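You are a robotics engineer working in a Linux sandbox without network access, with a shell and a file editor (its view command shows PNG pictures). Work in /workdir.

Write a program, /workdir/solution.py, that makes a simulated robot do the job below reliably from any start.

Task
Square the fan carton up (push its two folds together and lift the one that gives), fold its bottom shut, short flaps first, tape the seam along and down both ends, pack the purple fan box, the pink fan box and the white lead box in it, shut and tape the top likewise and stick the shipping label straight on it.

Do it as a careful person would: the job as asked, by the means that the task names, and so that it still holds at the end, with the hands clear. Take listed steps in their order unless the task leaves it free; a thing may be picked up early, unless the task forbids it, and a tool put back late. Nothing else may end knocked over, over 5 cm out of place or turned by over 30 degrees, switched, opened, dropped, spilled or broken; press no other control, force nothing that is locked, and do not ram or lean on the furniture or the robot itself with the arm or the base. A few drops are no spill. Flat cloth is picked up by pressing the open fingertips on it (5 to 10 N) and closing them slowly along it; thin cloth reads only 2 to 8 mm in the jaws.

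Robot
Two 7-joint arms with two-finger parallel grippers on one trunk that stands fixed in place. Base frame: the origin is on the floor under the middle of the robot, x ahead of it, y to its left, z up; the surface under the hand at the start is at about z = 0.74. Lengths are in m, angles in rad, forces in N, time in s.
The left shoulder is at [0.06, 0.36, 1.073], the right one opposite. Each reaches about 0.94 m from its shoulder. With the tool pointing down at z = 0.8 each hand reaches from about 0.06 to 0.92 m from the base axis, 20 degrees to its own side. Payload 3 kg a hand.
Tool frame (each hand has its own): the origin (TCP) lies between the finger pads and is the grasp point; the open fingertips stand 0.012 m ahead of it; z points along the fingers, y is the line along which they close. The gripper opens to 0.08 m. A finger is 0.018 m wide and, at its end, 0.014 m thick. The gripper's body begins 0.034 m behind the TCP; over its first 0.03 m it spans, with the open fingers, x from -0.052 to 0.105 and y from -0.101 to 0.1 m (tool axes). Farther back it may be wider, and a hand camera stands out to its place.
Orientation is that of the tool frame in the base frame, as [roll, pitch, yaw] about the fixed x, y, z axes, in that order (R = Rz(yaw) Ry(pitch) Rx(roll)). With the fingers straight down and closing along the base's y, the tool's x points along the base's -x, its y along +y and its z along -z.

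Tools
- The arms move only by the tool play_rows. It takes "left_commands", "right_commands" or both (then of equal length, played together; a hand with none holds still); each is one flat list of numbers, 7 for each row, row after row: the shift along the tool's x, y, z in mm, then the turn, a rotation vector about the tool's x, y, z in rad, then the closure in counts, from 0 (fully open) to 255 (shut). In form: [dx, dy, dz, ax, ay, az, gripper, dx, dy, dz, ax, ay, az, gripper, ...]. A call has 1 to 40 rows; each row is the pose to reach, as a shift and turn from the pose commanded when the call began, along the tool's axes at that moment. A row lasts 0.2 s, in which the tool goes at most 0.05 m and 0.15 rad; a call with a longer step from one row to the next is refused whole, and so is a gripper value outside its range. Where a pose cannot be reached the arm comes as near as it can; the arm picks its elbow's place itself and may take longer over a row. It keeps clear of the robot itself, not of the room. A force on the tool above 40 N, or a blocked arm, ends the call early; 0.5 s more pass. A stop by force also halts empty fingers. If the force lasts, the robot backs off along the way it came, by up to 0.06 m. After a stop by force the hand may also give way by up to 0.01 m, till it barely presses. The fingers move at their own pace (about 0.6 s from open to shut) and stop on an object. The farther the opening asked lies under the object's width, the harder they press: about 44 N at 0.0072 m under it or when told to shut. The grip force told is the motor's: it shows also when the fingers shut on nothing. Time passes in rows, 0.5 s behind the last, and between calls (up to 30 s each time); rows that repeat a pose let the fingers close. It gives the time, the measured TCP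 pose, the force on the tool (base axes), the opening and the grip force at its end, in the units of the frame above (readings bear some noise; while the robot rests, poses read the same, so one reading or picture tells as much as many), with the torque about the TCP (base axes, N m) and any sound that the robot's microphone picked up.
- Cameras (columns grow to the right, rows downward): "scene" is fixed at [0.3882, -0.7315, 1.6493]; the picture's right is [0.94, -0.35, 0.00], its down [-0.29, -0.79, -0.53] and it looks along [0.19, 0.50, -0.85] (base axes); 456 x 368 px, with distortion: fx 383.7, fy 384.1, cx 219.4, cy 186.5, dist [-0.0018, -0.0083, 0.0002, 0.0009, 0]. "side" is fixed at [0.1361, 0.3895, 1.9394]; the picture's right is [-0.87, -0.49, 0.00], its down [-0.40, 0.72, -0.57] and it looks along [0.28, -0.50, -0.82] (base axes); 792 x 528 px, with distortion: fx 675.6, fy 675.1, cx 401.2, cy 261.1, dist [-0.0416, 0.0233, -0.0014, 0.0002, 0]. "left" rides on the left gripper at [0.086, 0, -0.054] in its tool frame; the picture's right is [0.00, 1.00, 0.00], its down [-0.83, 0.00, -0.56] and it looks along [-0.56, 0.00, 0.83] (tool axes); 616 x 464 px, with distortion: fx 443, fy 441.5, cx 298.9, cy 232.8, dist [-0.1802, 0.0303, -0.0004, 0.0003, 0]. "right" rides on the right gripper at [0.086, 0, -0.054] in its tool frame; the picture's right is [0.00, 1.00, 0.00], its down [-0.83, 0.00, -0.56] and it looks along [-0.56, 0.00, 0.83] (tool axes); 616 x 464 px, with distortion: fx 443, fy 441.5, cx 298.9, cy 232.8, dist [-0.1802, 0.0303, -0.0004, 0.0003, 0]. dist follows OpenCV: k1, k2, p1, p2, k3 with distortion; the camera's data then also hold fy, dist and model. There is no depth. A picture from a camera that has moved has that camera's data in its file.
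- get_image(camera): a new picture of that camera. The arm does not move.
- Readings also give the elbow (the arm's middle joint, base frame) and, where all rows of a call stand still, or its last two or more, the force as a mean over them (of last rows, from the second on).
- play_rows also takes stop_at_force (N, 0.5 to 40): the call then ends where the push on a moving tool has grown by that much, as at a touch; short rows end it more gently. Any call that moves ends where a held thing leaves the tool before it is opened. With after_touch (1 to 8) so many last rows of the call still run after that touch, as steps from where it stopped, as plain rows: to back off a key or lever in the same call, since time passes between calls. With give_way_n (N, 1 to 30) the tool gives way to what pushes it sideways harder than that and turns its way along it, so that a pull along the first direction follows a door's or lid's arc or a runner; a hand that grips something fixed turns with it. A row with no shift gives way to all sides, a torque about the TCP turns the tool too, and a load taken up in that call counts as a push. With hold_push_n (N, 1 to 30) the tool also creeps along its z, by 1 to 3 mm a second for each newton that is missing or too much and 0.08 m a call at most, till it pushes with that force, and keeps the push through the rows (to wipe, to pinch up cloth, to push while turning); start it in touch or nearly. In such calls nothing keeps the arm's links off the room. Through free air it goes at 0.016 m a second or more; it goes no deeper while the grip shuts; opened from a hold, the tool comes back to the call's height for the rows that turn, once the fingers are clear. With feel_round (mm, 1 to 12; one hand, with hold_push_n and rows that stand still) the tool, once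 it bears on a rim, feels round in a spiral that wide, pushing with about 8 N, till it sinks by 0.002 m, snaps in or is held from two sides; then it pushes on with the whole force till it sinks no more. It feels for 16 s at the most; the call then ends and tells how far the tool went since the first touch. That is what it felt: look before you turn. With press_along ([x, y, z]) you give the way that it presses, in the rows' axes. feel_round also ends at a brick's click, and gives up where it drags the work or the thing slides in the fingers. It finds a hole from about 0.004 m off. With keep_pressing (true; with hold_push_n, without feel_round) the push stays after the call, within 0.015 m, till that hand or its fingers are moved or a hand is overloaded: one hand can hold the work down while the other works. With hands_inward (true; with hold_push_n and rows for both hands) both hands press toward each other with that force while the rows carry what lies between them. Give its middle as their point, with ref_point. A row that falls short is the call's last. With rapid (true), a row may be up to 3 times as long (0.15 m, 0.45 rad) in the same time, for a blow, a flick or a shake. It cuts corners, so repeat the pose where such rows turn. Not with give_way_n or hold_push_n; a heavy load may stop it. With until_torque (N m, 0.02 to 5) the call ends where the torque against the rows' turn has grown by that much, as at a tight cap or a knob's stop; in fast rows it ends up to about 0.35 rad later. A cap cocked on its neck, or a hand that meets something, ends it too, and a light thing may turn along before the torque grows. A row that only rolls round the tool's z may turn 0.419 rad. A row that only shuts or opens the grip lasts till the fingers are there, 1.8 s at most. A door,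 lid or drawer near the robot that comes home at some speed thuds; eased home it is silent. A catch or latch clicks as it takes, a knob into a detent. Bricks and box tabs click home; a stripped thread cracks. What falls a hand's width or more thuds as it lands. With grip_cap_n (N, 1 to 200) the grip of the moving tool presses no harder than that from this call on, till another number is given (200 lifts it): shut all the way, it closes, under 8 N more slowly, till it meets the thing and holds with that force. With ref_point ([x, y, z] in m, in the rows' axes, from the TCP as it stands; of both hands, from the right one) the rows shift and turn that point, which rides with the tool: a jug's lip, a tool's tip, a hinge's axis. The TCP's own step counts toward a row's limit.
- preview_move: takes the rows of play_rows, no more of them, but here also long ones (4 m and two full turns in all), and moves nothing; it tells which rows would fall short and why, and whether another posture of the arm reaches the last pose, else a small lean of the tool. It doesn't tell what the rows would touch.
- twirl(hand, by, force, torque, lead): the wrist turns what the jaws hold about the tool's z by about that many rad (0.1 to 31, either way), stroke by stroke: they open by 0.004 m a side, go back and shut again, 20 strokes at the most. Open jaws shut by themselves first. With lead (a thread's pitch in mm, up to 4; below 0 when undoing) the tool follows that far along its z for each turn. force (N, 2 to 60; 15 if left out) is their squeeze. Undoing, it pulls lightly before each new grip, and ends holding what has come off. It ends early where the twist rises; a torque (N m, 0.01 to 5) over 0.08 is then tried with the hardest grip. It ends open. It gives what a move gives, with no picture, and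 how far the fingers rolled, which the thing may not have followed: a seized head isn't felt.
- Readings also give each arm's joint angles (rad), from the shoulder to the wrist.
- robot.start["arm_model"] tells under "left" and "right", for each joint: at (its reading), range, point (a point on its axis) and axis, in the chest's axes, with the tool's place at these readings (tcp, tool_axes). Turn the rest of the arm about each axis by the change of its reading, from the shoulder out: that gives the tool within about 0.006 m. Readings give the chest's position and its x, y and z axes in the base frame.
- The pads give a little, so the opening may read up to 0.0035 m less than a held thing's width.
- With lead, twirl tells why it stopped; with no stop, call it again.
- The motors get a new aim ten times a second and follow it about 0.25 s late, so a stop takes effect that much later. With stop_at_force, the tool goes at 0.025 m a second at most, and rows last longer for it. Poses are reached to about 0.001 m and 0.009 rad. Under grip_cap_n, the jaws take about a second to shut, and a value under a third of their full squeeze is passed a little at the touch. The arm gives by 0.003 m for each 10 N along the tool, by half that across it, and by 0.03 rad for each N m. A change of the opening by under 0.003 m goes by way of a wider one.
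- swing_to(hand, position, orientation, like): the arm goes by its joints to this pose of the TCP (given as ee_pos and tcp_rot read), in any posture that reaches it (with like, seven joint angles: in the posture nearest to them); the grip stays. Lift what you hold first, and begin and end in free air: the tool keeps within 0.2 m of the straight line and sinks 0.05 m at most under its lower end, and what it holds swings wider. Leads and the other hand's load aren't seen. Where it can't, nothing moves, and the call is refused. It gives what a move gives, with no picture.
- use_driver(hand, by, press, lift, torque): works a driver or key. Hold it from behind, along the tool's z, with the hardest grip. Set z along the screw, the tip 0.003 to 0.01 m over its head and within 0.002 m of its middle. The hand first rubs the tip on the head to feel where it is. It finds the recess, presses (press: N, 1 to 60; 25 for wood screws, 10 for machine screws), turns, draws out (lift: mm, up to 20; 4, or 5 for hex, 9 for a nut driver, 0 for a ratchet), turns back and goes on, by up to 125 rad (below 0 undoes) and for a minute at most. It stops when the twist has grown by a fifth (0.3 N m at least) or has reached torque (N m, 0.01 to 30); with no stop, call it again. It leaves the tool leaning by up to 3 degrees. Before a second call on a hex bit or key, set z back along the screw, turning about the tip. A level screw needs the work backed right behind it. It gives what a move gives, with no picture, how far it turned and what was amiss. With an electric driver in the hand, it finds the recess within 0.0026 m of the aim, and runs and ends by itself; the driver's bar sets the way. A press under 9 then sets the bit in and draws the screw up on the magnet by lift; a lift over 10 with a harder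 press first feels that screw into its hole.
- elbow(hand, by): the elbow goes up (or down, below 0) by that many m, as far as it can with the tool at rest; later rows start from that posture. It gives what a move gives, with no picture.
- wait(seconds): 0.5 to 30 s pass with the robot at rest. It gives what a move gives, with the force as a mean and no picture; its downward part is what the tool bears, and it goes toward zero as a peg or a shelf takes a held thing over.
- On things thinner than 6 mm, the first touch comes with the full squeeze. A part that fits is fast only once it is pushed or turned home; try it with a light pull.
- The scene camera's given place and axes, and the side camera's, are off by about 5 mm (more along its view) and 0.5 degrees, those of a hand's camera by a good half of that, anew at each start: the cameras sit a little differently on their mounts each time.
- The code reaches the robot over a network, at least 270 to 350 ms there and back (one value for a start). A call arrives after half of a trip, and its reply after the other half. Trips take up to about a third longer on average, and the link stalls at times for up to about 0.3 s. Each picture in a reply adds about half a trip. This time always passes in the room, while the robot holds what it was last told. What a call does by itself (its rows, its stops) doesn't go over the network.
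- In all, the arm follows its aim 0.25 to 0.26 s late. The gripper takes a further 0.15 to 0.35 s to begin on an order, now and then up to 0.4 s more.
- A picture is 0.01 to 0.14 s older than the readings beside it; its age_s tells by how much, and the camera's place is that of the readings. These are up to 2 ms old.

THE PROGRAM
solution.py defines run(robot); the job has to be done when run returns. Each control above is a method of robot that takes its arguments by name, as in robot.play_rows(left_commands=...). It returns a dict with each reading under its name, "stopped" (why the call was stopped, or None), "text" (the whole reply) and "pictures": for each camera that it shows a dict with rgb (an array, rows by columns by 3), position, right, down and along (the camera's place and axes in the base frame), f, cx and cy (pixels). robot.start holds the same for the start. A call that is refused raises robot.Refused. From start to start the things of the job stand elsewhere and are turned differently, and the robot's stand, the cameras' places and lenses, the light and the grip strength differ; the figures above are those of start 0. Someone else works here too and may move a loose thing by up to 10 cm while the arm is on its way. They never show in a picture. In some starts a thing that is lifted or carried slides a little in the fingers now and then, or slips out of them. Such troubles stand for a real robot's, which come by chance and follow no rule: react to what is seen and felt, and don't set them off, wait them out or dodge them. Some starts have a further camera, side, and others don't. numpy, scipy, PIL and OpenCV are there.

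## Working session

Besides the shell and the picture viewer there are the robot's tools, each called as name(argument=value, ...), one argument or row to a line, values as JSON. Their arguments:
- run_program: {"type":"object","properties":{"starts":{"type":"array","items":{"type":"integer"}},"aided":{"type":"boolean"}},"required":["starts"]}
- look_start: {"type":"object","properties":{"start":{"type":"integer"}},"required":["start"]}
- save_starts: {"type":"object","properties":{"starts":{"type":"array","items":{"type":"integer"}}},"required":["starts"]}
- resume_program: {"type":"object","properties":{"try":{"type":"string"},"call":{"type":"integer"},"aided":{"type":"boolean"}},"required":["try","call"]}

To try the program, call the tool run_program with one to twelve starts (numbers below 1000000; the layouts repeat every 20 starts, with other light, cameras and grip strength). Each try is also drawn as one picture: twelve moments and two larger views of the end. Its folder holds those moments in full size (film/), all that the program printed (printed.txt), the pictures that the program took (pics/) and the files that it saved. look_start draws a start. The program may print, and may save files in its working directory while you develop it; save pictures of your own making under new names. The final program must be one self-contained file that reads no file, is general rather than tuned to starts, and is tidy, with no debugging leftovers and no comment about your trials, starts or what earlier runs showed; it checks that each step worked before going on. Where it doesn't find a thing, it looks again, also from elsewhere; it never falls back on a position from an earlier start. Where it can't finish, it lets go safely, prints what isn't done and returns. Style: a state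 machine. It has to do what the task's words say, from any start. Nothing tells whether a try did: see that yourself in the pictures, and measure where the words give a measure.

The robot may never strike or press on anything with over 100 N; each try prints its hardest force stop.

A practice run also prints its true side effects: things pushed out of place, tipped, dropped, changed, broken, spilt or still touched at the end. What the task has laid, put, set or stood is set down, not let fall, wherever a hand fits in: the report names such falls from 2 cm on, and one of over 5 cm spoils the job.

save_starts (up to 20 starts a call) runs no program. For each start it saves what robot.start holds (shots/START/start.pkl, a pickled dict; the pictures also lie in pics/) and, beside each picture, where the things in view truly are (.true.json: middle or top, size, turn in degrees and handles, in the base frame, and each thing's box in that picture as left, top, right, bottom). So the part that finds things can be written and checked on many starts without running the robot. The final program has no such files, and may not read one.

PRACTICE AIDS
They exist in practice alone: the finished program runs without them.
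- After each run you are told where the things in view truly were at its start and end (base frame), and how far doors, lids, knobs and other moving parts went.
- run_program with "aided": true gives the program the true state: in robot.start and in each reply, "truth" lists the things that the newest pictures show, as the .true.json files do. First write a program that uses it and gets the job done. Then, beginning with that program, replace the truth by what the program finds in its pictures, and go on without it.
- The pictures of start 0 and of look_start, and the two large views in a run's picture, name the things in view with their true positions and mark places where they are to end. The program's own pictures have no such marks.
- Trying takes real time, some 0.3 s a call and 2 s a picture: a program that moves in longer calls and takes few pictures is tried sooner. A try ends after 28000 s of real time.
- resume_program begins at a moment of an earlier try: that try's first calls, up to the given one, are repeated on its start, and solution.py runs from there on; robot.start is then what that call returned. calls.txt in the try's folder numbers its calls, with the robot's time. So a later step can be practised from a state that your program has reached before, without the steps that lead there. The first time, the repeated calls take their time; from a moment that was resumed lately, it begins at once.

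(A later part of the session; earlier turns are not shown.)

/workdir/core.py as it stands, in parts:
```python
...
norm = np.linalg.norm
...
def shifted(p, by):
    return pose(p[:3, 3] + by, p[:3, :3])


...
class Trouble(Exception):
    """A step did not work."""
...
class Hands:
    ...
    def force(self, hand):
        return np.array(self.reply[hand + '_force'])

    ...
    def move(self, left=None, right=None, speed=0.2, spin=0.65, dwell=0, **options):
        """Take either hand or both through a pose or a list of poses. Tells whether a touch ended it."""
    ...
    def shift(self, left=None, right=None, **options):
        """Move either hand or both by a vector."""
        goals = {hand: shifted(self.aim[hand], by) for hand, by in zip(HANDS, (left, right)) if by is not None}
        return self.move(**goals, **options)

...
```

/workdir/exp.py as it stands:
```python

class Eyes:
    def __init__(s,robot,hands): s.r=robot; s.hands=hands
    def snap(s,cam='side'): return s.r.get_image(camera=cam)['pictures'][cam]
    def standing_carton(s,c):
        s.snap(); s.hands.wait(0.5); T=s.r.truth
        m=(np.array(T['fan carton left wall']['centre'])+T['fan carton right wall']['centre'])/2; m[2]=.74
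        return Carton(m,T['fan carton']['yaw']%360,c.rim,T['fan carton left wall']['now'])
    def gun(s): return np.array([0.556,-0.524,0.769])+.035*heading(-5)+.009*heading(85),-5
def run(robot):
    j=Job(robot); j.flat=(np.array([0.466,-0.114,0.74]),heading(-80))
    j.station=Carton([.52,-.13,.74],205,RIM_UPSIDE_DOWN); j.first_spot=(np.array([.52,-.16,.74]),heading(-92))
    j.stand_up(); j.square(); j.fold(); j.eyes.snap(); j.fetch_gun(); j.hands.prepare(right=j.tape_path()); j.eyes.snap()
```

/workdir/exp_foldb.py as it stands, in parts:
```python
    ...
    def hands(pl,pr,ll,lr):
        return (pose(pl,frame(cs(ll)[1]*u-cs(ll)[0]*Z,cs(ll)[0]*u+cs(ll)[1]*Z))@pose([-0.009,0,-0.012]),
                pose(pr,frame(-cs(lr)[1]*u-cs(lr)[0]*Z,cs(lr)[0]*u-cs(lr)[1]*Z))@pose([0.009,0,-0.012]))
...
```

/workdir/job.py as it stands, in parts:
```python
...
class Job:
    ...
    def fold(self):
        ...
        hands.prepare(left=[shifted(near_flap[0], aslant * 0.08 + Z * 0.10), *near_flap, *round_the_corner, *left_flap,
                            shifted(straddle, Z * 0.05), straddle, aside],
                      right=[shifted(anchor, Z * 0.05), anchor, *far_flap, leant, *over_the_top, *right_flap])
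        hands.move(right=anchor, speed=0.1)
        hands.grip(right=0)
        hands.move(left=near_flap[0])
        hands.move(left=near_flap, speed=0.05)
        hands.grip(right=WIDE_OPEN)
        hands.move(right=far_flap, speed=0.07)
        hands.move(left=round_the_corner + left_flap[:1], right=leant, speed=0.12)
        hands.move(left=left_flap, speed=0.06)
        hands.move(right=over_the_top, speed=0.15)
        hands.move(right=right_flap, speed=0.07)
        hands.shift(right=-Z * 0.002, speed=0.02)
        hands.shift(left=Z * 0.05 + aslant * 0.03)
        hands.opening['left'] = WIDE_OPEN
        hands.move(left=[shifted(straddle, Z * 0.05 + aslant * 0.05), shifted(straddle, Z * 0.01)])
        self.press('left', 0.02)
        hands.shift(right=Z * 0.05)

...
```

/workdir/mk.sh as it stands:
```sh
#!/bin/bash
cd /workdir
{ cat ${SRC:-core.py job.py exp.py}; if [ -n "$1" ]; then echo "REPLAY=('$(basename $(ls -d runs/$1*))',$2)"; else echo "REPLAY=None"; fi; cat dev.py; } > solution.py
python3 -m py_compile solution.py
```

View /workdir/v/a.jpg

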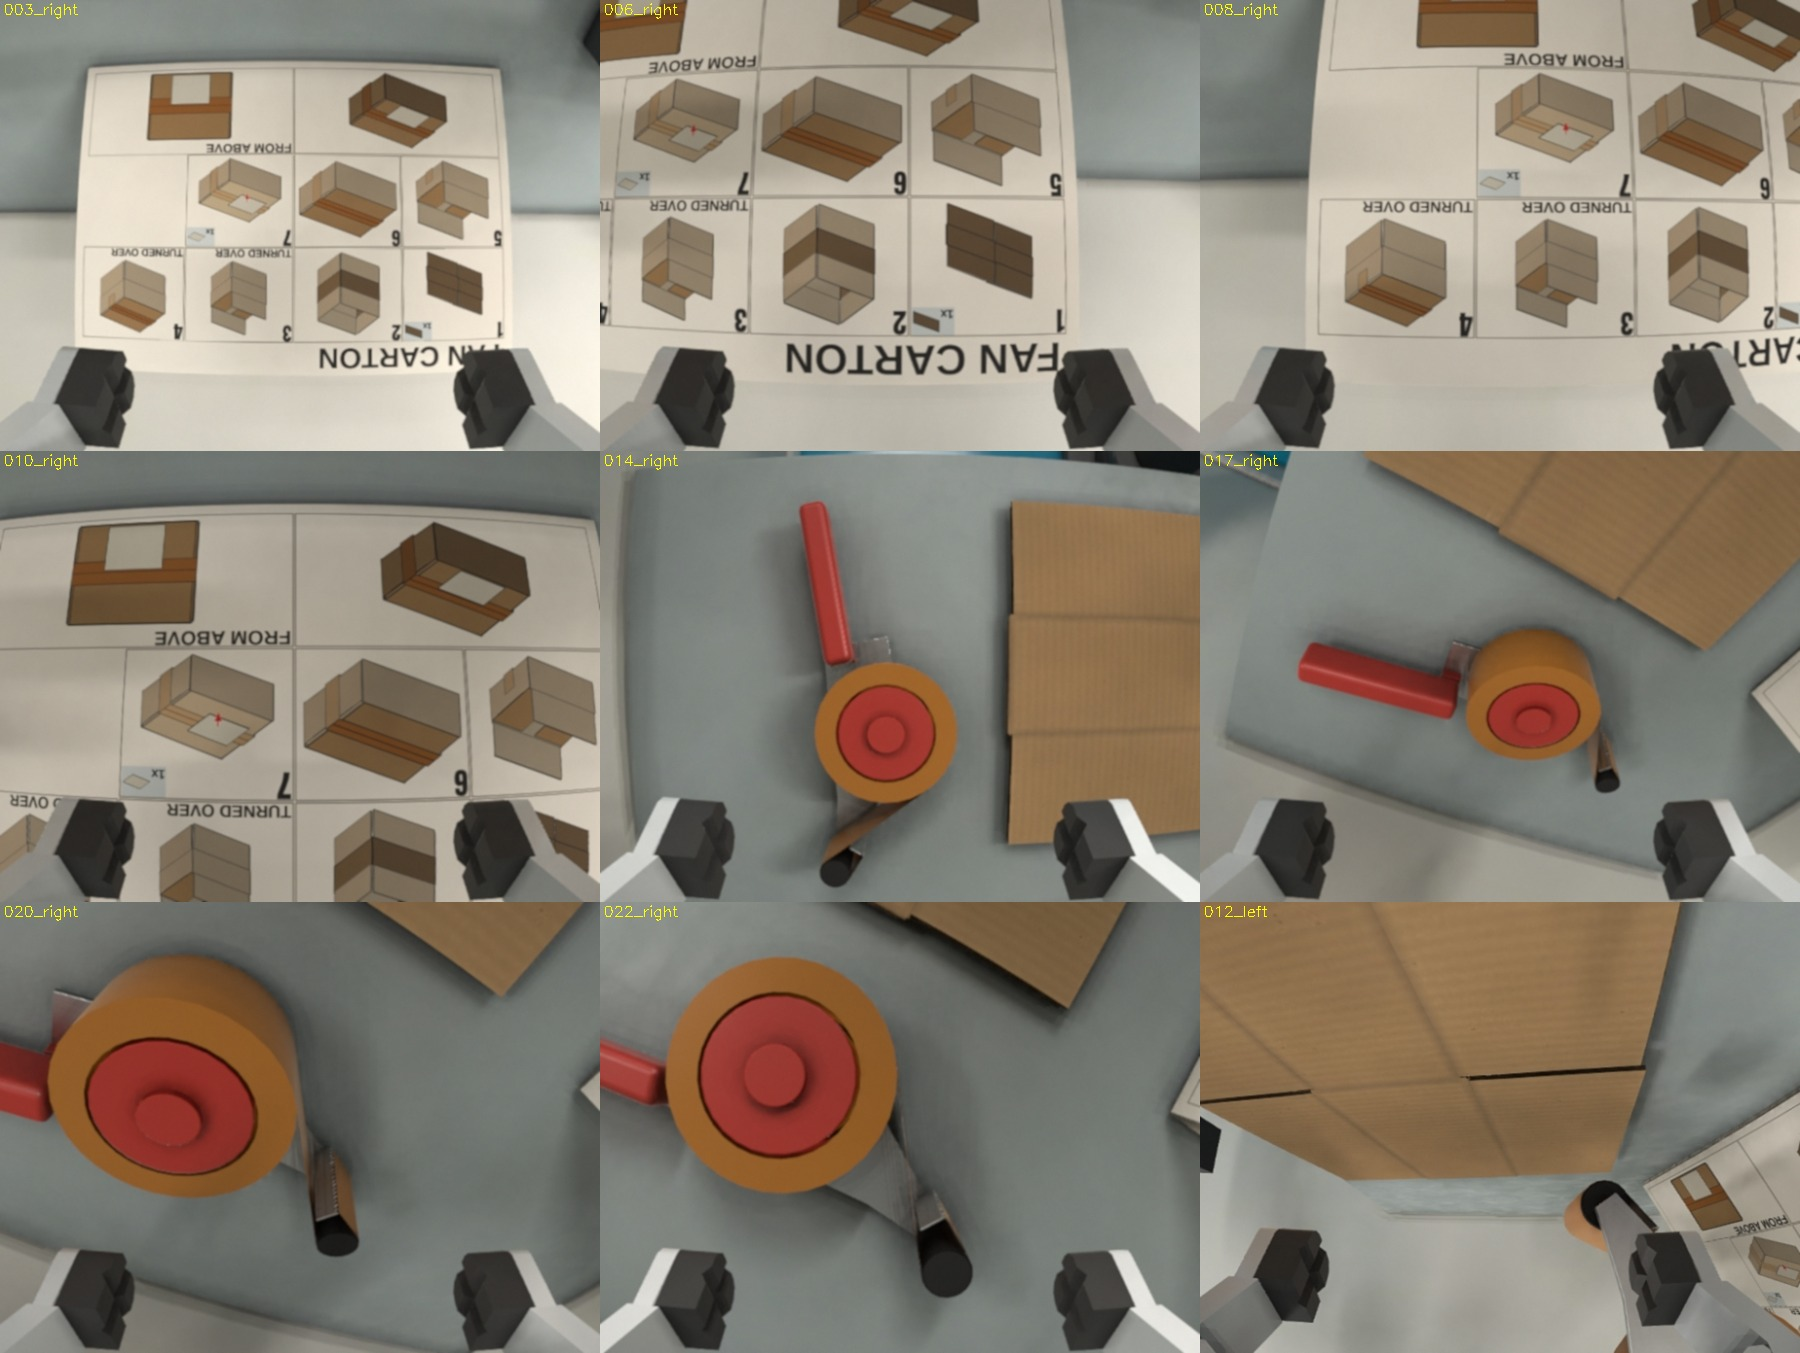

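```bash
cd /workdir; python3 - <<'E'
s=open('job.py').read()
s=s.replace("""        hands.move(right=far_flap, speed=0.07)
        hands.move(left=round_the_corner + left_flap[:1], right=leant, speed=0.12)
        hands.move(left=left_flap, speed=0.06)
""","""        hands.move(right=far_flap, speed=0.07)
        hands.shift(right=-Z*0.008,speed=0.03); leant=shifted(leant,-Z*0.008)
        hands.move(left=round_the_corner + left_flap[:1], right=leant, speed=0.12)
        self.eyes.snap('left')
        for p in left_flap[1:]:
            hands.move(left=p, speed=0.06)
            if norm(hands.force('left'))>9: self.eyes.snap('left');self.eyes.snap('right'); raise Trouble('jam')
""")
open('job.py','w').write(s)
E
./mk.sh 024 38
```

```text
(no output)
```

resume_program(
  try="024_start6",
  call=38,
  aided=true,
)

```text
start 6: the program ran to its end; ended at 111 s after 10 calls; force stops 0; side effects: pk carton left bottom is still touched; pk carton right bottom is still touched; pk carton front bottom is still touched; pk carton back bottom is still touched; picture: runs/025_start6/film.png
truly, at the start (base frame, m): fan carton middle [0.466, -0.114, 0.742], turned -80.0 degrees; purple fan box middle [0.504, 0.168, 0.778], turned -97.0 degrees; fan carton inside top [0.422, -0.122, 0.843], turned -80.0 degrees; pink fan box middle [0.569, 0.271, 0.778], turned 77.0 degrees; white lead box middle [0.448, 0.082, 0.76], turned -79.0 degrees; shipping label middle [0.679, 0.138, 0.815], turned -103.0 degrees; fan carton back top flap middle [0.601, -0.292, 0.753], turned to 0.0 degrees (shut 90.0, open 0.0); label feeder middle [0.704, 0.132, 0.777], turned -103.0 degrees; leaflet middle [0.853, -0.303, 0.873], turned -93.0 degrees; fan carton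 back wall middle [0.502, -0.31, 0.753], turned to 178.0 degrees (shut 90.0, open 0.0); fan carton front top flap middle [0.566, -0.096, 0.742], turned to 0.0 degrees (shut 90.0, open 0.0); fan carton left top flap middle [0.558, -0.077, 0.749], turned to 0.0 degrees (shut 90.0, open 0.0); new impeller middle [0.523, 0.465, 0.752], turned -90.0 degrees; fan carton left wall middle [0.462, -0.094, 0.749], turned to 2.0 degrees (shut 90.0, open 0.0); red scrap tray middle [0.648, 0.425, 0.755], turned -90.0 degrees; fan carton back bottom flap middle [0.402, -0.328, 0.753], turned to 0.0 degrees (shut 90.0, open 0.0)
truly, at the end (base frame, m): fan carton middle [0.486, -0.039, 0.891], turned -156.0 degrees; purple fan box middle [0.504, 0.168, 0.778], turned -97.0 degrees; fan carton inside top [0.527, -0.132, 0.936], turned -156.0 degrees; pink fan box middle [0.569, 0.271, 0.778], turned 77.0 degrees; white lead box middle [0.448, 0.082, 0.76], turned -79.0 degrees; shipping label middle [0.679, 0.138, 0.815], turned -103.0 degrees; fan carton left bottom flap middle [0.591, -0.104, 0.934], turned to 94.2 degrees (shut 90.0, open 0.0); fan carton front bottom flap middle [0.494, -0.057, 0.989], turned to 22.1 degrees (shut 90.0, open 0.0); fan carton right bottom flap middle [0.461, -0.163, 0.936], turned to 92.9 degrees (shut 90.0, open 0.0); fan carton back bottom flap middle [0.566, -0.231, 0.993], turned to -4.0 degrees (shut 90.0, open 0.0); fan carton back wall middle [0.565, -0.227, 0.891], turned to 91.2 degrees (shut 90.0, open 0.0); fan carton left wall middle [0.637, -0.084, 0.891], turned to 88.8 degrees (shut 90.0, open 0.0); fan carton right wall middle [0.414, -0.182, 0.891], turned to 88.8 degrees (shut 90.0, open 0.0); fan carton back top flap middle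 [0.564, -0.225, 0.79], turned to 3.0 degrees (shut 90.0, open 0.0); fan carton left top flap middle [0.637, -0.084, 0.794], turned to 0.0 degrees (shut 90.0, open 0.0); fan carton right top flap middle [0.414, -0.182, 0.794], turned to -0.0 degrees (shut 90.0, open 0.0)
truly, parts that move: fan carton back top flap turns from 90 (shut) to 0 (open) degrees: 0 at the start, 0 to 3 on the way, 3 at the end; fan carton back wall turns from 90 (shut) to 0 (open) degrees: 178 at the start, 45 to 178 on the way, 91.2 at the end; fan carton front top flap turns from 90 (shut) to 0 (open) degrees: 0 at the start, -1.3 to 0.8 on the way, -1.3 at the end; fan carton left top flap turns from 90 (shut) to 0 (open) degrees: 0 at the start, 0 to 0 on the way, 0 at the end; fan carton left wall turns from 90 (shut) to 0 (open) degrees: 2 at the start, 2 to 135 on the way, 88.8 at the end; fan carton back bottom flap turns from 90 (shut) to 0 (open) degrees: 0 at the start, -4.7 to 0.2 on the way, -4 at the end; fan carton left bottom flap turns from 90 (shut) to 0 (open) degrees: 0 at the start, -0.2 to 94.3 on the way, 94.2 at the end; fan carton front bottom flap turns from 90 (shut) to 0 (open) degrees: 0 at the start, -0.1 to 22.1 on the way, 22.1 at the end
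#47 ABORT jam
```

```bash
cd /workdir; python3 trace.py 025 39; ls runs/025*/pics | grep png | tr '\n' ' '
```

```text
39 move(right=far_flap, speed=0.07)| R F3,2,6 g80 | lbf=88 lw=89 c484,-36,892/-156/90 
40 shift(right=-Z*0.008,speed=0.03); | R F1,0,7 g80 | lbf=94 lw=89 c485,-36,891/-156/90 
41 move(left=round_the_corner + left_| L F-0,-0,0 g0 R F2,0,7 g80 | bbf=-5 lbf=94 lw=89 c485,-36,891/-156/90 
43 move(left=p, speed=0.06)| L F-0,0,-0 g0 R F1,0,7 g80 
44 move(left=p, speed=0.06)| L F-2,5,3 g0 R F3,-3,6 g80 | bbf=-5 fbf=13 lbf=94 lw=89 c486,-38,891/-156/90 
45 move(left=p, speed=0.06)| L F-3,5,8 g0 R F2,-5,6 g80 | bbf=-4 btf=3 fbf=22 lbf=94 lw=89 c486,-39,891/-156/90 
059_left.png 064_left.png 065_right.png 066_side.png 
```

```bash
cd /workdir && cat core.py && cat job.py && cat exp.py && cat mk.sh
```

```text
import cv2
import numpy as np
from scipy.spatial.transform import Rotation

# ---------------------------------------------------------------------------
# Geometry. Lengths are in metres, angles in degrees, poses are 4 x 4 matrices.
# ---------------------------------------------------------------------------

X, Y, Z = np.eye(3)
norm = np.linalg.norm
inv = np.linalg.inv


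def cos(angle):
    return np.cos(np.radians(angle))


def sin(angle):
    return np.sin(np.radians(angle))


def unit(v):
    return np.asarray(v, float) / norm(v)


def heading(angle):
    """The level unit vector at this bearing."""
    return np.array([cos(angle), sin(angle), 0.0])


def bearing(v):
    return np.degrees(np.arctan2(v[1], v[0]))


def wrap(angle, period=360):
    return (angle + period / 2) % period - period / 2


def rotation(axis, angle):
    return Rotation.from_rotvec(unit(axis) * np.radians(angle)).as_matrix()


def axes(along, side):
    """The orientation whose z is `along` and whose x lies towards `side`."""
    z = unit(along)
    x = unit(side - z * (side @ z))
    return np.column_stack([x, np.cross(z, x), z])


def leaning(side, angle, camera):
    """Fingers down, the camera towards `camera`, then the wrist leant over towards `side`."""
    return rotation(np.cross(Z, side), angle) @ axes(-Z, camera)


def pose(point=(0, 0, 0), turn=np.eye(3), at=(0, 0, 0)):
    """The pose with orientation `turn` that puts its own point `at` on `point`."""
    result = np.eye(4)
    result[:3, :3] = turn
    result[:3, 3] = np.asarray(point, float) - turn @ np.asarray(at, float)
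    return result


def shifted(p, by):
    return pose(p[:3, 3] + by, p[:3, :3])


def turned(p, axis, angle, about):
    return pose(about, rotation(axis, angle), about) @ p


def step_between(a, b):
    """Shift and rotation vector from pose a to pose b, in the axes of a."""
    return a[:3, :3].T @ (b[:3, 3] - a[:3, 3]), Rotation.from_matrix(a[:3, :3].T @ b[:3, :3]).as_rotvec()


def blend(a, b, share):
    shift, turn = step_between(a, b)
    return a @ pose(shift * share, Rotation.from_rotvec(turn * share).as_matrix())


def resample(paths, longest, widest):
    """Cut paths that are played together into equal numbers of small steps."""
    rows = [[] for _ in paths]
    for k in range(1, max(map(len, paths))):
        legs = [(path[min(k - 1, len(path) - 1)], path[min(k, len(path) - 1)]) for path in paths]
        steps = [step_between(*leg) for leg in legs]
        count = max(1, int(np.ceil(max(max(norm(d) / longest, norm(a) / widest) for d, a in steps) - 1e-6)))
        for row, leg in zip(rows, legs):
            row += [blend(*leg, i / count) for i in range(1, count + 1)]
    return rows


class Trouble(Exception):
    """A step did not work."""


# ---------------------------------------------------------------------------
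# The arms
# ---------------------------------------------------------------------------

HANDS = ('left', 'right')
TIP = 0.012                     # the fingertips, ahead of the tool's origin
FINGER_WIDTH, FINGER_THICKNESS = 0.018, 0.014
WIDE_OPEN = 0.08
WRIST = (0, 0, -0.207)          # in the tool's frame
HOME = {'left': (0.46, 0.30, 1.33), 'right': (0.48, -0.46, 1.35)}   # of the wrists, where the hands are free to turn


class Arm:
    """Kinematics of one arm, worked for many postures at a time."""

    def __init__(self, start, hand):
        model = start['arm_model'][hand]
        chest = pose(start['chest position'], np.array(start['chest axes']).T)
        self.rest = np.array(model['at'])
        self.low, self.high = np.array(model['range']).T
        self.low[3] = 0.5       # the elbow is straight here
        self.points = np.array(model['point']) @ chest[:3, :3].T + chest[:3, 3]
        self.axes = np.array([unit(a) for a in np.array(model['axis']) @ chest[:3, :3].T])
        tool = np.array(model['tool_axes'])
        self.tool = chest @ pose(model['tcp'], axes(tool[2], tool[0]))
        self.skew = np.cross(np.eye(3), self.axes[:, None])
        self.shoulder = self.points[0]

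    def chain(self, joints):
        """Tool position, tool orientation, joint points and joint axes of each posture."""
        change = (joints - self.rest)[..., None, None]
        turns = np.eye(3) + np.sin(change) * self.skew + (1 - np.cos(change)) * (self.skew @ self.skew)
        turn, shift = np.tile(np.eye(3), (len(joints), 1, 1)), 0
        points, directions = np.empty((2, len(joints), 7, 3))
        for i in range(7):
            points[:, i] = turn @ self.points[i] + shift
            directions[:, i] = turn @ self.axes[i]
            turn = turn @ turns[:, i]
            shift = points[:, i] - turn @ self.points[i]
        return turn @ self.tool[:3, 3] + shift, turn @ self.tool[:3, :3], points, directions

    def solve(self, joints, goal, rounds, moving=np.ones(7)):
        """Bring each posture to the pose with the least joint motion, as the robot does."""
        for _ in range(rounds):
            place, turn, points, directions = self.chain(joints)
            twist = Rotation.from_matrix(goal[:3, :3] @ turn.transpose(0, 2, 1)).as_rotvec()
            error = np.hstack([goal[:3, 3] - place, 0.3 * twist])
            levers = np.dstack([np.cross(directions, place[:, None] - points), 0.3 * directions]) * moving[:, None]
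            square = levers.transpose(0, 2, 1) @ levers + 1e-4 * np.eye(6)
            change = (levers @ np.linalg.solve(square, error[..., None]))[..., 0]
            change /= np.maximum(1, np.abs(change).max(1, keepdims=True) / 0.5)
            joints = np.clip(joints + change, self.low, self.high)
        return joints, norm(error, axis=1), points

    def best_posture(self, path, avoid):
        """The posture at the first pose from which the whole path runs best, and the strain of it.

        Strain grows as joints near their ends, as the elbow sinks, and as it nears the points to avoid.
        """
        seeds = np.array([[0, 0.2, swivel, 2, twist, 1.2, roll] for swivel in np.linspace(-1.4, 1.4, 11)
                          for twist in (-1.3, 0, 1.3) for roll in (-2.6, -0.8, 1)])
        first, error, _ = self.solve(seeds, path[0], 25, moving=np.array([1, 1, 0, 1, 1, 1, 1]))
        first = first[error < 1e-3]
        if not len(first):
            return None, np.inf
        joints = first = first[np.unique(first.round(1), axis=0, return_index=True)[1]]
        worst = np.zeros((4, len(first)))
        for goal in resample([path], 0.04, 0.2)[0]:
            joints, error, points = self.solve(joints, goal, 3)
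            margin = np.minimum(joints - self.low, self.high - joints).min(1)
            elbow, wrist = points[:, 3], points[:, 4]
            links = np.stack([(self.shoulder + elbow) / 2, elbow, (2 * elbow + wrist) / 3], axis=1)
            room = norm(links[:, :, None] - avoid, axis=3).min((1, 2))
            worst = np.maximum(worst, [1 - margin / 0.45, error / 0.004, (0.26 - room) / 0.10,
                                       (self.shoulder[2] + 0.12 - elbow[:, 2]) / 0.2])
        strain = (worst ** 2).sum(0) + 0.03 * first[:, 2] ** 2 + 0.01 * first[:, 4] ** 2
        return first[np.argmin(strain)], strain.min()


class Hands:
    """Both hands: what they were last told, what they read, and the moves that the job is made of."""

    def __init__(self, robot):
        self.robot = robot
        self.reply = robot.start
        self.arms = {hand: Arm(robot.start, hand) for hand in HANDS}
        self.aim = {hand: self.measured(hand) for hand in HANDS}
        self.opening = {hand: self.gap(hand) for hand in HANDS}

    def measured(self, hand):
        turn = Rotation.from_euler('xyz', self.reply[hand + '_tcp_rot']).as_matrix()
        return pose(self.reply[hand + '_ee_pos'], turn)

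    def force(self, hand):
        return np.array(self.reply[hand + '_force'])

    def gap(self, hand):
        return self.reply[hand + '_finger_gap']

    def wait(self, seconds):
        self.reply = self.robot.wait(seconds=seconds)

    def move(self, left=None, right=None, speed=0.2, spin=0.65, dwell=0, **options):
        """Take either hand or both through a pose or a list of poses. Tells whether a touch ended it."""
        goals = {hand: path for hand, path in zip(HANDS, (left, right)) if path is not None}
        paths = [[self.aim[hand]] + (path if isinstance(path, list) else [path]) for hand, path in goals.items()]
        rows = [row + row[-1:] * dwell for row in resample(paths, speed * 0.2, spin * 0.2)]
        for first in range(0, len(rows[0]), 40):
            if self._play({hand: row[first:first + 40] for hand, row in zip(goals, rows)}, options):
                return True
        return False

    def _play(self, rows, options):
        commands = {}
        for hand, poses in rows.items():
            closure = round(255 * float(np.clip(1 - self.opening[hand] / WIDE_OPEN, 0, 1)))
            steps = [step_between(self.aim[hand], p) for p in poses]
            commands[hand + '_commands'] = [float(v) for d, a in steps for v in (*(d * 1000), *a, closure)]
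        self.reply = self.robot.play_rows(**commands, **options)
        stopped, text = self.reply['stopped'], self.reply['text']
        touched = bool(stopped) and 'as much as was asked' in text
        for hand, poses in rows.items():
            if touched:
                way = poses[-1][:3, 3] - self.aim[hand][:3, 3]
                gone = (self.measured(hand)[:3, 3] - self.aim[hand][:3, 3]) @ way / max(way @ way, 1e-9)
                self.aim[hand] = blend(self.aim[hand], poses[-1], gone)
            else:
                self.aim[hand] = poses[-1]
        if (stopped and not touched) or 'out of reach' in text or 'leant' in text:
            self.settle(*(HANDS if 'is now the measured one' in text else rows))
            raise Trouble('a move was cut short: %s' % (stopped or 'out of reach'))
        return touched

    def settle(self, *hands):
        """Count further moves from where the hands really are."""
        for hand in hands:
            self.aim[hand] = self.measured(hand)

    def shift(self, left=None, right=None, **options):
        """Move either hand or both by a vector."""
        goals = {hand: shifted(self.aim[hand], by) for hand, by in zip(HANDS, (left, right)) if by is not None}
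        return self.move(**goals, **options)

    def touch(self, force, left=None, right=None):
        """Move on by a vector, at the most, until something is met. Tells whether it was."""
        return self.shift(left, right, speed=0.02, stop_at_force=force)

    def grip(self, left=None, right=None, **options):
        """Set the opening of either hand or both, standing still."""
        hands = {hand: gap for hand, gap in zip(HANDS, (left, right)) if gap is not None}
        self.opening.update(hands)
        self.move(**{hand: self.aim[hand] for hand in hands}, dwell=2, **options)

    def round_trip(self, hand, path):
        return [pose(HOME[hand], path[0][:3, :3], WRIST), *path, pose(HOME[hand], path[-1][:3, :3], WRIST)]

    def plan(self, **paths):
        """For each hand: its way from home along its path and back, the posture to begin in, and the strain."""
        plans = {}
        for hand, path in paths.items():
            other, = set(HANDS) - {hand}
            avoid = [p[:3, 3] - back * p[:3, 2] for p in paths.get(other, [self.aim[other]]) for back in (0.06, 0.22)]
            trip = self.round_trip(hand, path)
            plans[hand] = (trip, *self.arms[hand].best_posture(trip, np.array(avoid)))
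        return plans

    def go_home(self, *hands):
        self.move(**{hand: pose(HOME[hand], self.aim[hand][:3, :3], WRIST) for hand in hands})

    def prepare(self, **paths):
        """By way of home, bring each hand to the first pose of its path, in a posture that suits all of it."""
        self.go_home(*paths)
        for hand, (trip, posture, _) in self.plan(**paths).items():
            self.swing(hand, trip[0], posture)
        self.move(**{hand: path[0] for hand, path in paths.items()})
        self.settle(*paths)

    def swing(self, hand, goal, posture):
        if posture is None:
            raise Trouble('the %s arm has no posture for its next step' % hand)
        angles = (Rotation.from_rotvec([1e-4, 2e-4, 0]) * Rotation.from_matrix(goal[:3, :3])).as_euler('xyz')
        self.reply = self.robot.swing_to(hand=hand, position=goal[:3, 3].tolist(), orientation=angles.tolist(),
                                         like=posture.tolist())
        self.settle(hand)
        if self.reply['stopped']:
            raise Trouble('a swing was cut short: %s' % self.reply['stopped'])


# ---------------------------------------------------------------------------
# The things of the job
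# ---------------------------------------------------------------------------

LENGTH, WIDTH = 0.24, 0.20      # of the carton's panels
HALF_LENGTH, HALF_WIDTH = 0.1218, 0.1018    # from its middle to the middle of the card
CARD = 0.0035
WALL, FLAP = 0.101, 0.10
RIM_UPSIDE_DOWN, RIM_UPRIGHT = 0.199, 0.1045    # height of the short flaps' hinges
LONG_HINGE = 0.004              # the long flaps' hinges, over those of the short ones
ROLLER = 0.0135                 # radius of the tape gun's roller
ROLLER_FROM_ROLL = np.array([0.107, -0.060, 0])
GUN_GRIP = pose((-0.182, 0.033, 0), np.diag([-1.0, 1, -1]))     # the tool, in the roller's frame


ASLANT = 45
class Carton:
    """A standing carton. `end` points along the seam towards the robot, `side` across it to the right."""

    def __init__(self, middle, direction, rim, corner=90):
        self.middle, self.direction, self.rim, self.corner = np.array(middle), direction, rim, corner
        self.end, self.side = heading(direction), heading(direction + corner)

    def point(self, along, across, up):
        """A point by its distances from the middle of the rim."""
        return self.middle + along * self.end + across * self.side + (self.rim + up) * Z


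def fingertip_on(point, normal, turn, half_span=FINGER_THICKNESS):
    """The pose in which the fingertips just touch a plane, right over a point of it."""
    standoff = FINGER_WIDTH / 2 * abs(normal @ turn[:, 0]) + half_span * abs(normal @ turn[:, 1])
    return pose(point + normal * standoff, turn, at=(0, 0, TIP))


def flap_face(hinge, inward, angle, radius):
    """A point on the outer face of a flap that is folded in by `angle`, and that face's normal."""
    normal = sin(angle) * Z - cos(angle) * inward
    return hinge + radius * (sin(angle) * inward + cos(angle) * Z) + normal * CARD / 2, normal


def raking(hinge, inward, angle, radius, turn):
    """An open, upright hand that straddles a flap, with the edge of its outer pad on it."""
    outer = -np.sign(turn[:, 1] @ inward) * WIDE_OPEN / 2
    return pose(flap_face(hinge, inward, angle, radius)[0], turn, at=(0, outer, TIP))


def require(condition, complaint):
    if not condition:
        raise Trouble(complaint)


class Job:
    def __init__(self, robot):
        self.hands = Hands(robot)
        self.eyes = Eyes(robot, self.hands)

    # ----- squaring up -----

    def fold_poses(self, corner, squeeze):
        """Both hands at the folds of the carton, which is opened by `corner` and stands on its lowest edge."""
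        middle, right = self.flat
        front = np.degrees(np.arctan2(WIDTH * sin(corner), LENGTH + WIDTH * cos(corner)))
        front *= np.interp(corner, [24, 70], [0, 1])
        end = corner - front
        margin = 0.002 * sin(corner / 2) - squeeze
        foot = middle + right * LENGTH / 2
        left_fold = foot - right * (LENGTH * cos(front) + margin + np.interp(corner, [24, 50], [0.0015, 0]))
        right_fold = foot + right * (WIDTH * cos(end) + margin)
        return (left_fold + Z * (LENGTH * sin(front) + 0.003), np.interp(end, [24, 45, 80], [-16, 5, 50]),
                right_fold + Z * (WIDTH * sin(end) + np.interp(corner, [24, 90], [-0.002, 0.002])), front - 12)

    def fold_grips(self, left_fold, left_lean, right_fold, right_lean):
        right = self.flat[1]
        edge = (-FINGER_WIDTH / 2, 0, TIP)
        return (pose(left_fold, leaning(-right, left_lean, -right), edge),
                pose(right_fold, leaning(right, right_lean, right), edge))

    def stand_up(self):
        hands, right = self.hands, self.flat[1]

        def both(*stages):
            return dict(zip(HANDS, map(list, zip(*stages))))

        def opened(*stages):
            return both(*[self.fold_grips(*self.fold_poses(*stage)) for stage in stages])

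        beside = opened((2, -0.009))
        pushed = opened((2, 0.0115))
        started = opened((4, 0.0115), (7, 0.010), (12, 0.005), (17, 0.003), (24, 0.002))
        raised = opened(*[(corner, 0) for corner in np.linspace(30, 132, 18)], (135, 0.003))
        left_fold, left_lean, right_fold, right_lean = self.fold_poses(135, 0.003)
        levelled = both(*[self.fold_grips(left_fold + Z * 0.07 * s, left_lean + (90 - left_lean) * s,
                                          right_fold + Z * 0.07 * s, right_lean + (90 - right_lean) * s)
                          for s in (0.25, 0.5, 0.75, 1)])
        axle = (left_fold + right_fold) / 2 + Z * 0.07
        spot, across = self.first_spot
        carry = (spot - axle) * [1, 1, 0]
        swivel = wrap(bearing(across) - bearing(right))
        rolled = {hand: [shifted(turned(turned(levelled[hand][-1], right, -90 * s, axle), Z, swivel * s, axle), carry * s)
                         for s in np.linspace(0, 1, 7)[1:]] for hand in HANDS}
        lowered = {hand: [shifted(rolled[hand][-1], Z * (spot[2] + 0.16 - axle[2]))] for hand in HANDS}
        hover = {hand: [shifted(beside[hand][0], Z * 0.12)] for hand in HANDS}
        stages = (hover, beside, started, raised, levelled, rolled, lowered)
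        hands.opening.update(left=0.04, right=0.04)
        hands.prepare(**{hand: [p for stage in stages for p in stage[hand]] for hand in HANDS})
        hands.move(**beside, speed=0.1)
        hands.move(**pushed, speed=0.02, dwell=2)
        hands.move(**started, speed=0.04)
        hands.move(**raised, speed=0.06, dwell=2)
        hands.move(**levelled, speed=0.06, spin=0.4)
        hands.move(**rolled, speed=0.08, spin=0.4)
        hands.move(**lowered, speed=0.06)
        hands.touch(2, left=-Z * 0.016, right=-Z * 0.016)
        hands.shift(left=-across * 0.035 + Z * 0.01, right=across * 0.035 + Z * 0.01, speed=0.025)
        hands.shift(left=-across * 0.04 + Z * 0.03, right=across * 0.04 + Z * 0.03, speed=0.04)
        hands.shift(left=-across * 0.03 + Z * 0.05, right=across * 0.03 + Z * 0.05)
        self.carton = Carton(spot, bearing(across) - 47, RIM_UPSIDE_DOWN, 112)

    def flap_pinches(self, carton, lift=0):
        """Both hands on the tips of the long flaps."""
        height = LONG_HINGE + FLAP - 0.025 + lift
        turn = axes(-Z, carton.end)
        return dict(left=pose(carton.point(-0.08, -HALF_WIDTH, height), turn, (0, 0, TIP)),
                    right=pose(carton.point(0.08, HALF_WIDTH, height), turn, (0, 0, TIP)))

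    def square(self):
        hands, station = self.hands, self.station
        carton = self.eyes.standing_carton(self.carton)
        turn = wrap(station.direction - carton.direction)
        way = [self.flap_pinches(Carton(carton.middle + (station.middle - carton.middle) * s, carton.direction + turn * s,
                                        carton.rim, carton.corner + (90 - carton.corner) * s), 0.01)
               for s in np.linspace(0, 1, 7)]
        stages = [self.flap_pinches(carton, 0.05), self.flap_pinches(carton), *way, self.flap_pinches(station)]
        hands.opening.update(left=0.05, right=0.05)
        hands.prepare(**{hand: [stage[hand] for stage in stages] for hand in HANDS})
        hands.move(**stages[1], speed=0.1)
        hands.grip(left=0, right=0)
        hands.move(**{hand: [stage[hand] for stage in way] for hand in HANDS}, speed=0.08, spin=0.35, dwell=3)
        hands.move(**stages[-1], speed=0.04)
        hands.grip(left=0.04, right=0.04)
        hands.shift(left=Z * 0.04, right=Z * 0.04)
        self.carton = station

    # ----- folding -----

    def fold(self):
        hands = self.hands
        c = self.carton = self.eyes.standing_carton(self.carton)

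        def poking(turn, hinge, inward, angle, radius, away=0):
            point, normal = flap_face(hinge, inward, angle, radius)
            return fingertip_on(point + normal * away, normal, turn)

        aslant = heading(c.direction - ASLANT)
        slim = leaning(aslant, 68, np.cross(aslant, Z))
        near_hinge = c.point(HALF_LENGTH, -0.03, 0)
        near_flap = [poking(slim, near_hinge, -c.end, 0, 0.05, 0.03)]
        near_flap += [poking(slim, near_hinge, -c.end, angle, np.interp(angle, [0, 90], [0.045, 0.028]))
                      for angle in (0, 15, 30, 45, 60, 75, 85, 92)]

        holder = axes(-Z, -c.side)
        far_hinge = c.point(-HALF_LENGTH, 0.025, 0)
        anchor = pose(far_hinge + Z * 0.076, holder, (0, 0, TIP))
        far_flap = [raking(far_hinge, c.end, angle, 0.074, holder) for angle in (0, 15, 30, 45, 60, 75, 85, 92)]
        leant = turned(far_flap[-1], c.end, -20, c.point(0, 0.025 + FINGER_WIDTH / 2, 0))

        left_hinge = c.point(0.07, -HALF_WIDTH, LONG_HINGE)
        left_flap = [poking(slim, left_hinge, c.side, 0, 0.06, 0.03)]
        left_flap += [poking(slim, left_hinge, c.side, angle, np.interp(angle, [0, 90], [0.06, 0.04]))
                      for angle in (0, 15, 30, 45, 60, 75, 90)]
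        round_the_corner = [shifted(near_flap[-1], Z * 0.01 + c.end * 0.06), shifted(left_flap[0], c.end * 0.08)]

        rake = axes(-Z, c.end)
        right_hinge = c.point(-0.085, HALF_WIDTH, LONG_HINGE)
        right_flap = [raking(right_hinge, -c.side, angle, np.interp(angle, [0, 45, 90], [0.075, 0.07, HALF_WIDTH - 0.04]), rake)
                      for angle in (0, 15, 30, 45, 60, 75, 85, 90)]
        over_the_top = [far_flap[-1], shifted(far_flap[-1], Z * 0.125), shifted(right_flap[0], Z * 0.05 + c.side * 0.03),
                        shifted(right_flap[0], c.side * 0.03)]
        straddle = self.holding(c, 0.075, 0, leaning(aslant, 40, aslant))
        aside = self.holding(c, 0.04, -0.07, leaning(-c.side, 35, -c.side))

        hands.opening.update(left=0, right=0.05)
        hands.prepare(left=[shifted(near_flap[0], aslant * 0.08 + Z * 0.10), *near_flap, *round_the_corner, *left_flap,
                            shifted(straddle, Z * 0.05), straddle, aside],
                      right=[shifted(anchor, Z * 0.05), anchor, *far_flap, leant, *over_the_top, *right_flap])
        hands.move(right=anchor, speed=0.1)
        hands.grip(right=0)
        hands.move(left=near_flap[0])
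        hands.move(left=near_flap, speed=0.05)
        hands.grip(right=WIDE_OPEN)
        hands.move(right=far_flap, speed=0.07)
        hands.shift(right=-Z*0.008,speed=0.03); leant=shifted(leant,-Z*0.008)
        hands.move(left=round_the_corner + left_flap[:1], right=leant, speed=0.12)
        self.eyes.snap('left')
        for p in left_flap[1:]:
            hands.move(left=p, speed=0.06)
            if norm(hands.force('left'))>9: self.eyes.snap('left');self.eyes.snap('right'); raise Trouble('jam')
        hands.move(right=over_the_top, speed=0.15)
        hands.move(right=right_flap, speed=0.07)
        hands.shift(right=-Z * 0.002, speed=0.02)
        hands.shift(left=Z * 0.05 + aslant * 0.03)
        hands.opening['left'] = WIDE_OPEN
        hands.move(left=[shifted(straddle, Z * 0.05 + aslant * 0.05), shifted(straddle, Z * 0.01)])
        self.press('left', 0.02)
        hands.shift(right=Z * 0.05)

    def holding(self, carton, along, across, turn):
        """Open fingertips on the shut flaps."""
        return fingertip_on(carton.point(along, across, LONG_HINGE + CARD / 2), Z, turn, 0.054)

    def press(self, hand, depth):
        self.hands.touch(5, **{hand: -Z * depth})
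        self.hands.shift(**{hand: -Z * 0.003}, speed=0.02)

    # ----- taping -----

    def gun_pose(self, along, up, lean):
        """The tool, when the roller is at this place on the seam and the handle leans back by `lean`."""
        c = self.carton
        return pose(c.point(along, 0, LONG_HINGE + CARD / 2 + up), rotation(c.side, -lean) @ axes(c.side, -Z)) @ GUN_GRIP

    def tape_path(self):
        out = HALF_LENGTH + CARD / 2 + ROLLER
        return [self.gun_pose(*stage) for stage in ((-out - 0.02, 0.05, 0), (-out - 0.02, -0.06, 0), (-out, -0.06, 0), (-out, 0, 0),
                (-HALF_LENGTH, ROLLER, 0), (-0.02, ROLLER, 0), (HALF_LENGTH, ROLLER, -20), (out, 0, -45), (out, -0.06, -48), (out, -0.06, -15), (out + 0.03, 0.05, -15))]

    def fetch_gun(self):
        hands = self.hands
        roll, direction = self.eyes.gun()
        turn = axes(Z, heading(direction))
        self.gun_grip = grip = pose(roll + turn @ ROLLER_FROM_ROLL, turn) @ GUN_GRIP
        hands.opening['right'] = 0.052
        hands.prepare(right=[shifted(grip, Z * 0.08), grip])
        hands.move(right=grip, speed=0.1)
        hands.grip(right=0)
        hands.shift(right=Z * 0.08, speed=0.08)

    def tape(self):
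        hands, c = self.hands, self.carton
        path = self.tape_path()
        hands.prepare(right=path)
        hands.move(right=path[:6], speed=0.05)
        aside = self.holding(c, 0.04, -0.07, leaning(-c.side, 35, -c.side))
        hands.shift(left=Z * 0.03)
        hands.move(left=[shifted(aside, Z * 0.03), aside])
        hands.move(right=path[6:], speed=0.05)
        hands.shift(left=Z * 0.04)

    def return_gun(self):
        hands, grip = self.hands, self.gun_grip
        hands.prepare(right=[shifted(grip, Z * 0.08), grip])
        hands.move(right=shifted(grip, Z * 0.008), speed=0.1)
        hands.touch(5, right=-Z * 0.016)
        hands.grip(right=0.052)
        hands.shift(right=Z * 0.08)

class Eyes:
    def __init__(s,robot,hands): s.r=robot; s.hands=hands
    def snap(s,cam='side'): return s.r.get_image(camera=cam)['pictures'][cam]
    def standing_carton(s,c):
        s.snap(); s.hands.wait(0.5); T=s.r.truth
        m=(np.array(T['fan carton left wall']['centre'])+T['fan carton right wall']['centre'])/2; m[2]=.74
        return Carton(m,T['fan carton']['yaw']%360,c.rim,T['fan carton left wall']['now'])
    def gun(s): return np.array([0.556,-0.524,0.769])+.035*heading(-5)+.009*heading(85),-5
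def run(robot):
    j=Job(robot); j.flat=(np.array([0.466,-0.114,0.74]),heading(-80))
    j.station=Carton([.52,-.13,.74],205,RIM_UPSIDE_DOWN); j.first_spot=(np.array([.52,-.16,.74]),heading(-92))
    j.stand_up(); j.square(); j.fold(); j.eyes.snap(); j.fetch_gun(); j.hands.prepare(right=j.tape_path()); j.eyes.snap()
#!/bin/bash
cd /workdir
{ cat ${SRC:-core.py job.py exp.py}; if [ -n "$1" ]; then echo "REPLAY=('$(basename $(ls -d runs/$1*))',$2)"; else echo "REPLAY=None"; fi; cat dev.py; } > solution.py
python3 -m py_compile solution.py
```

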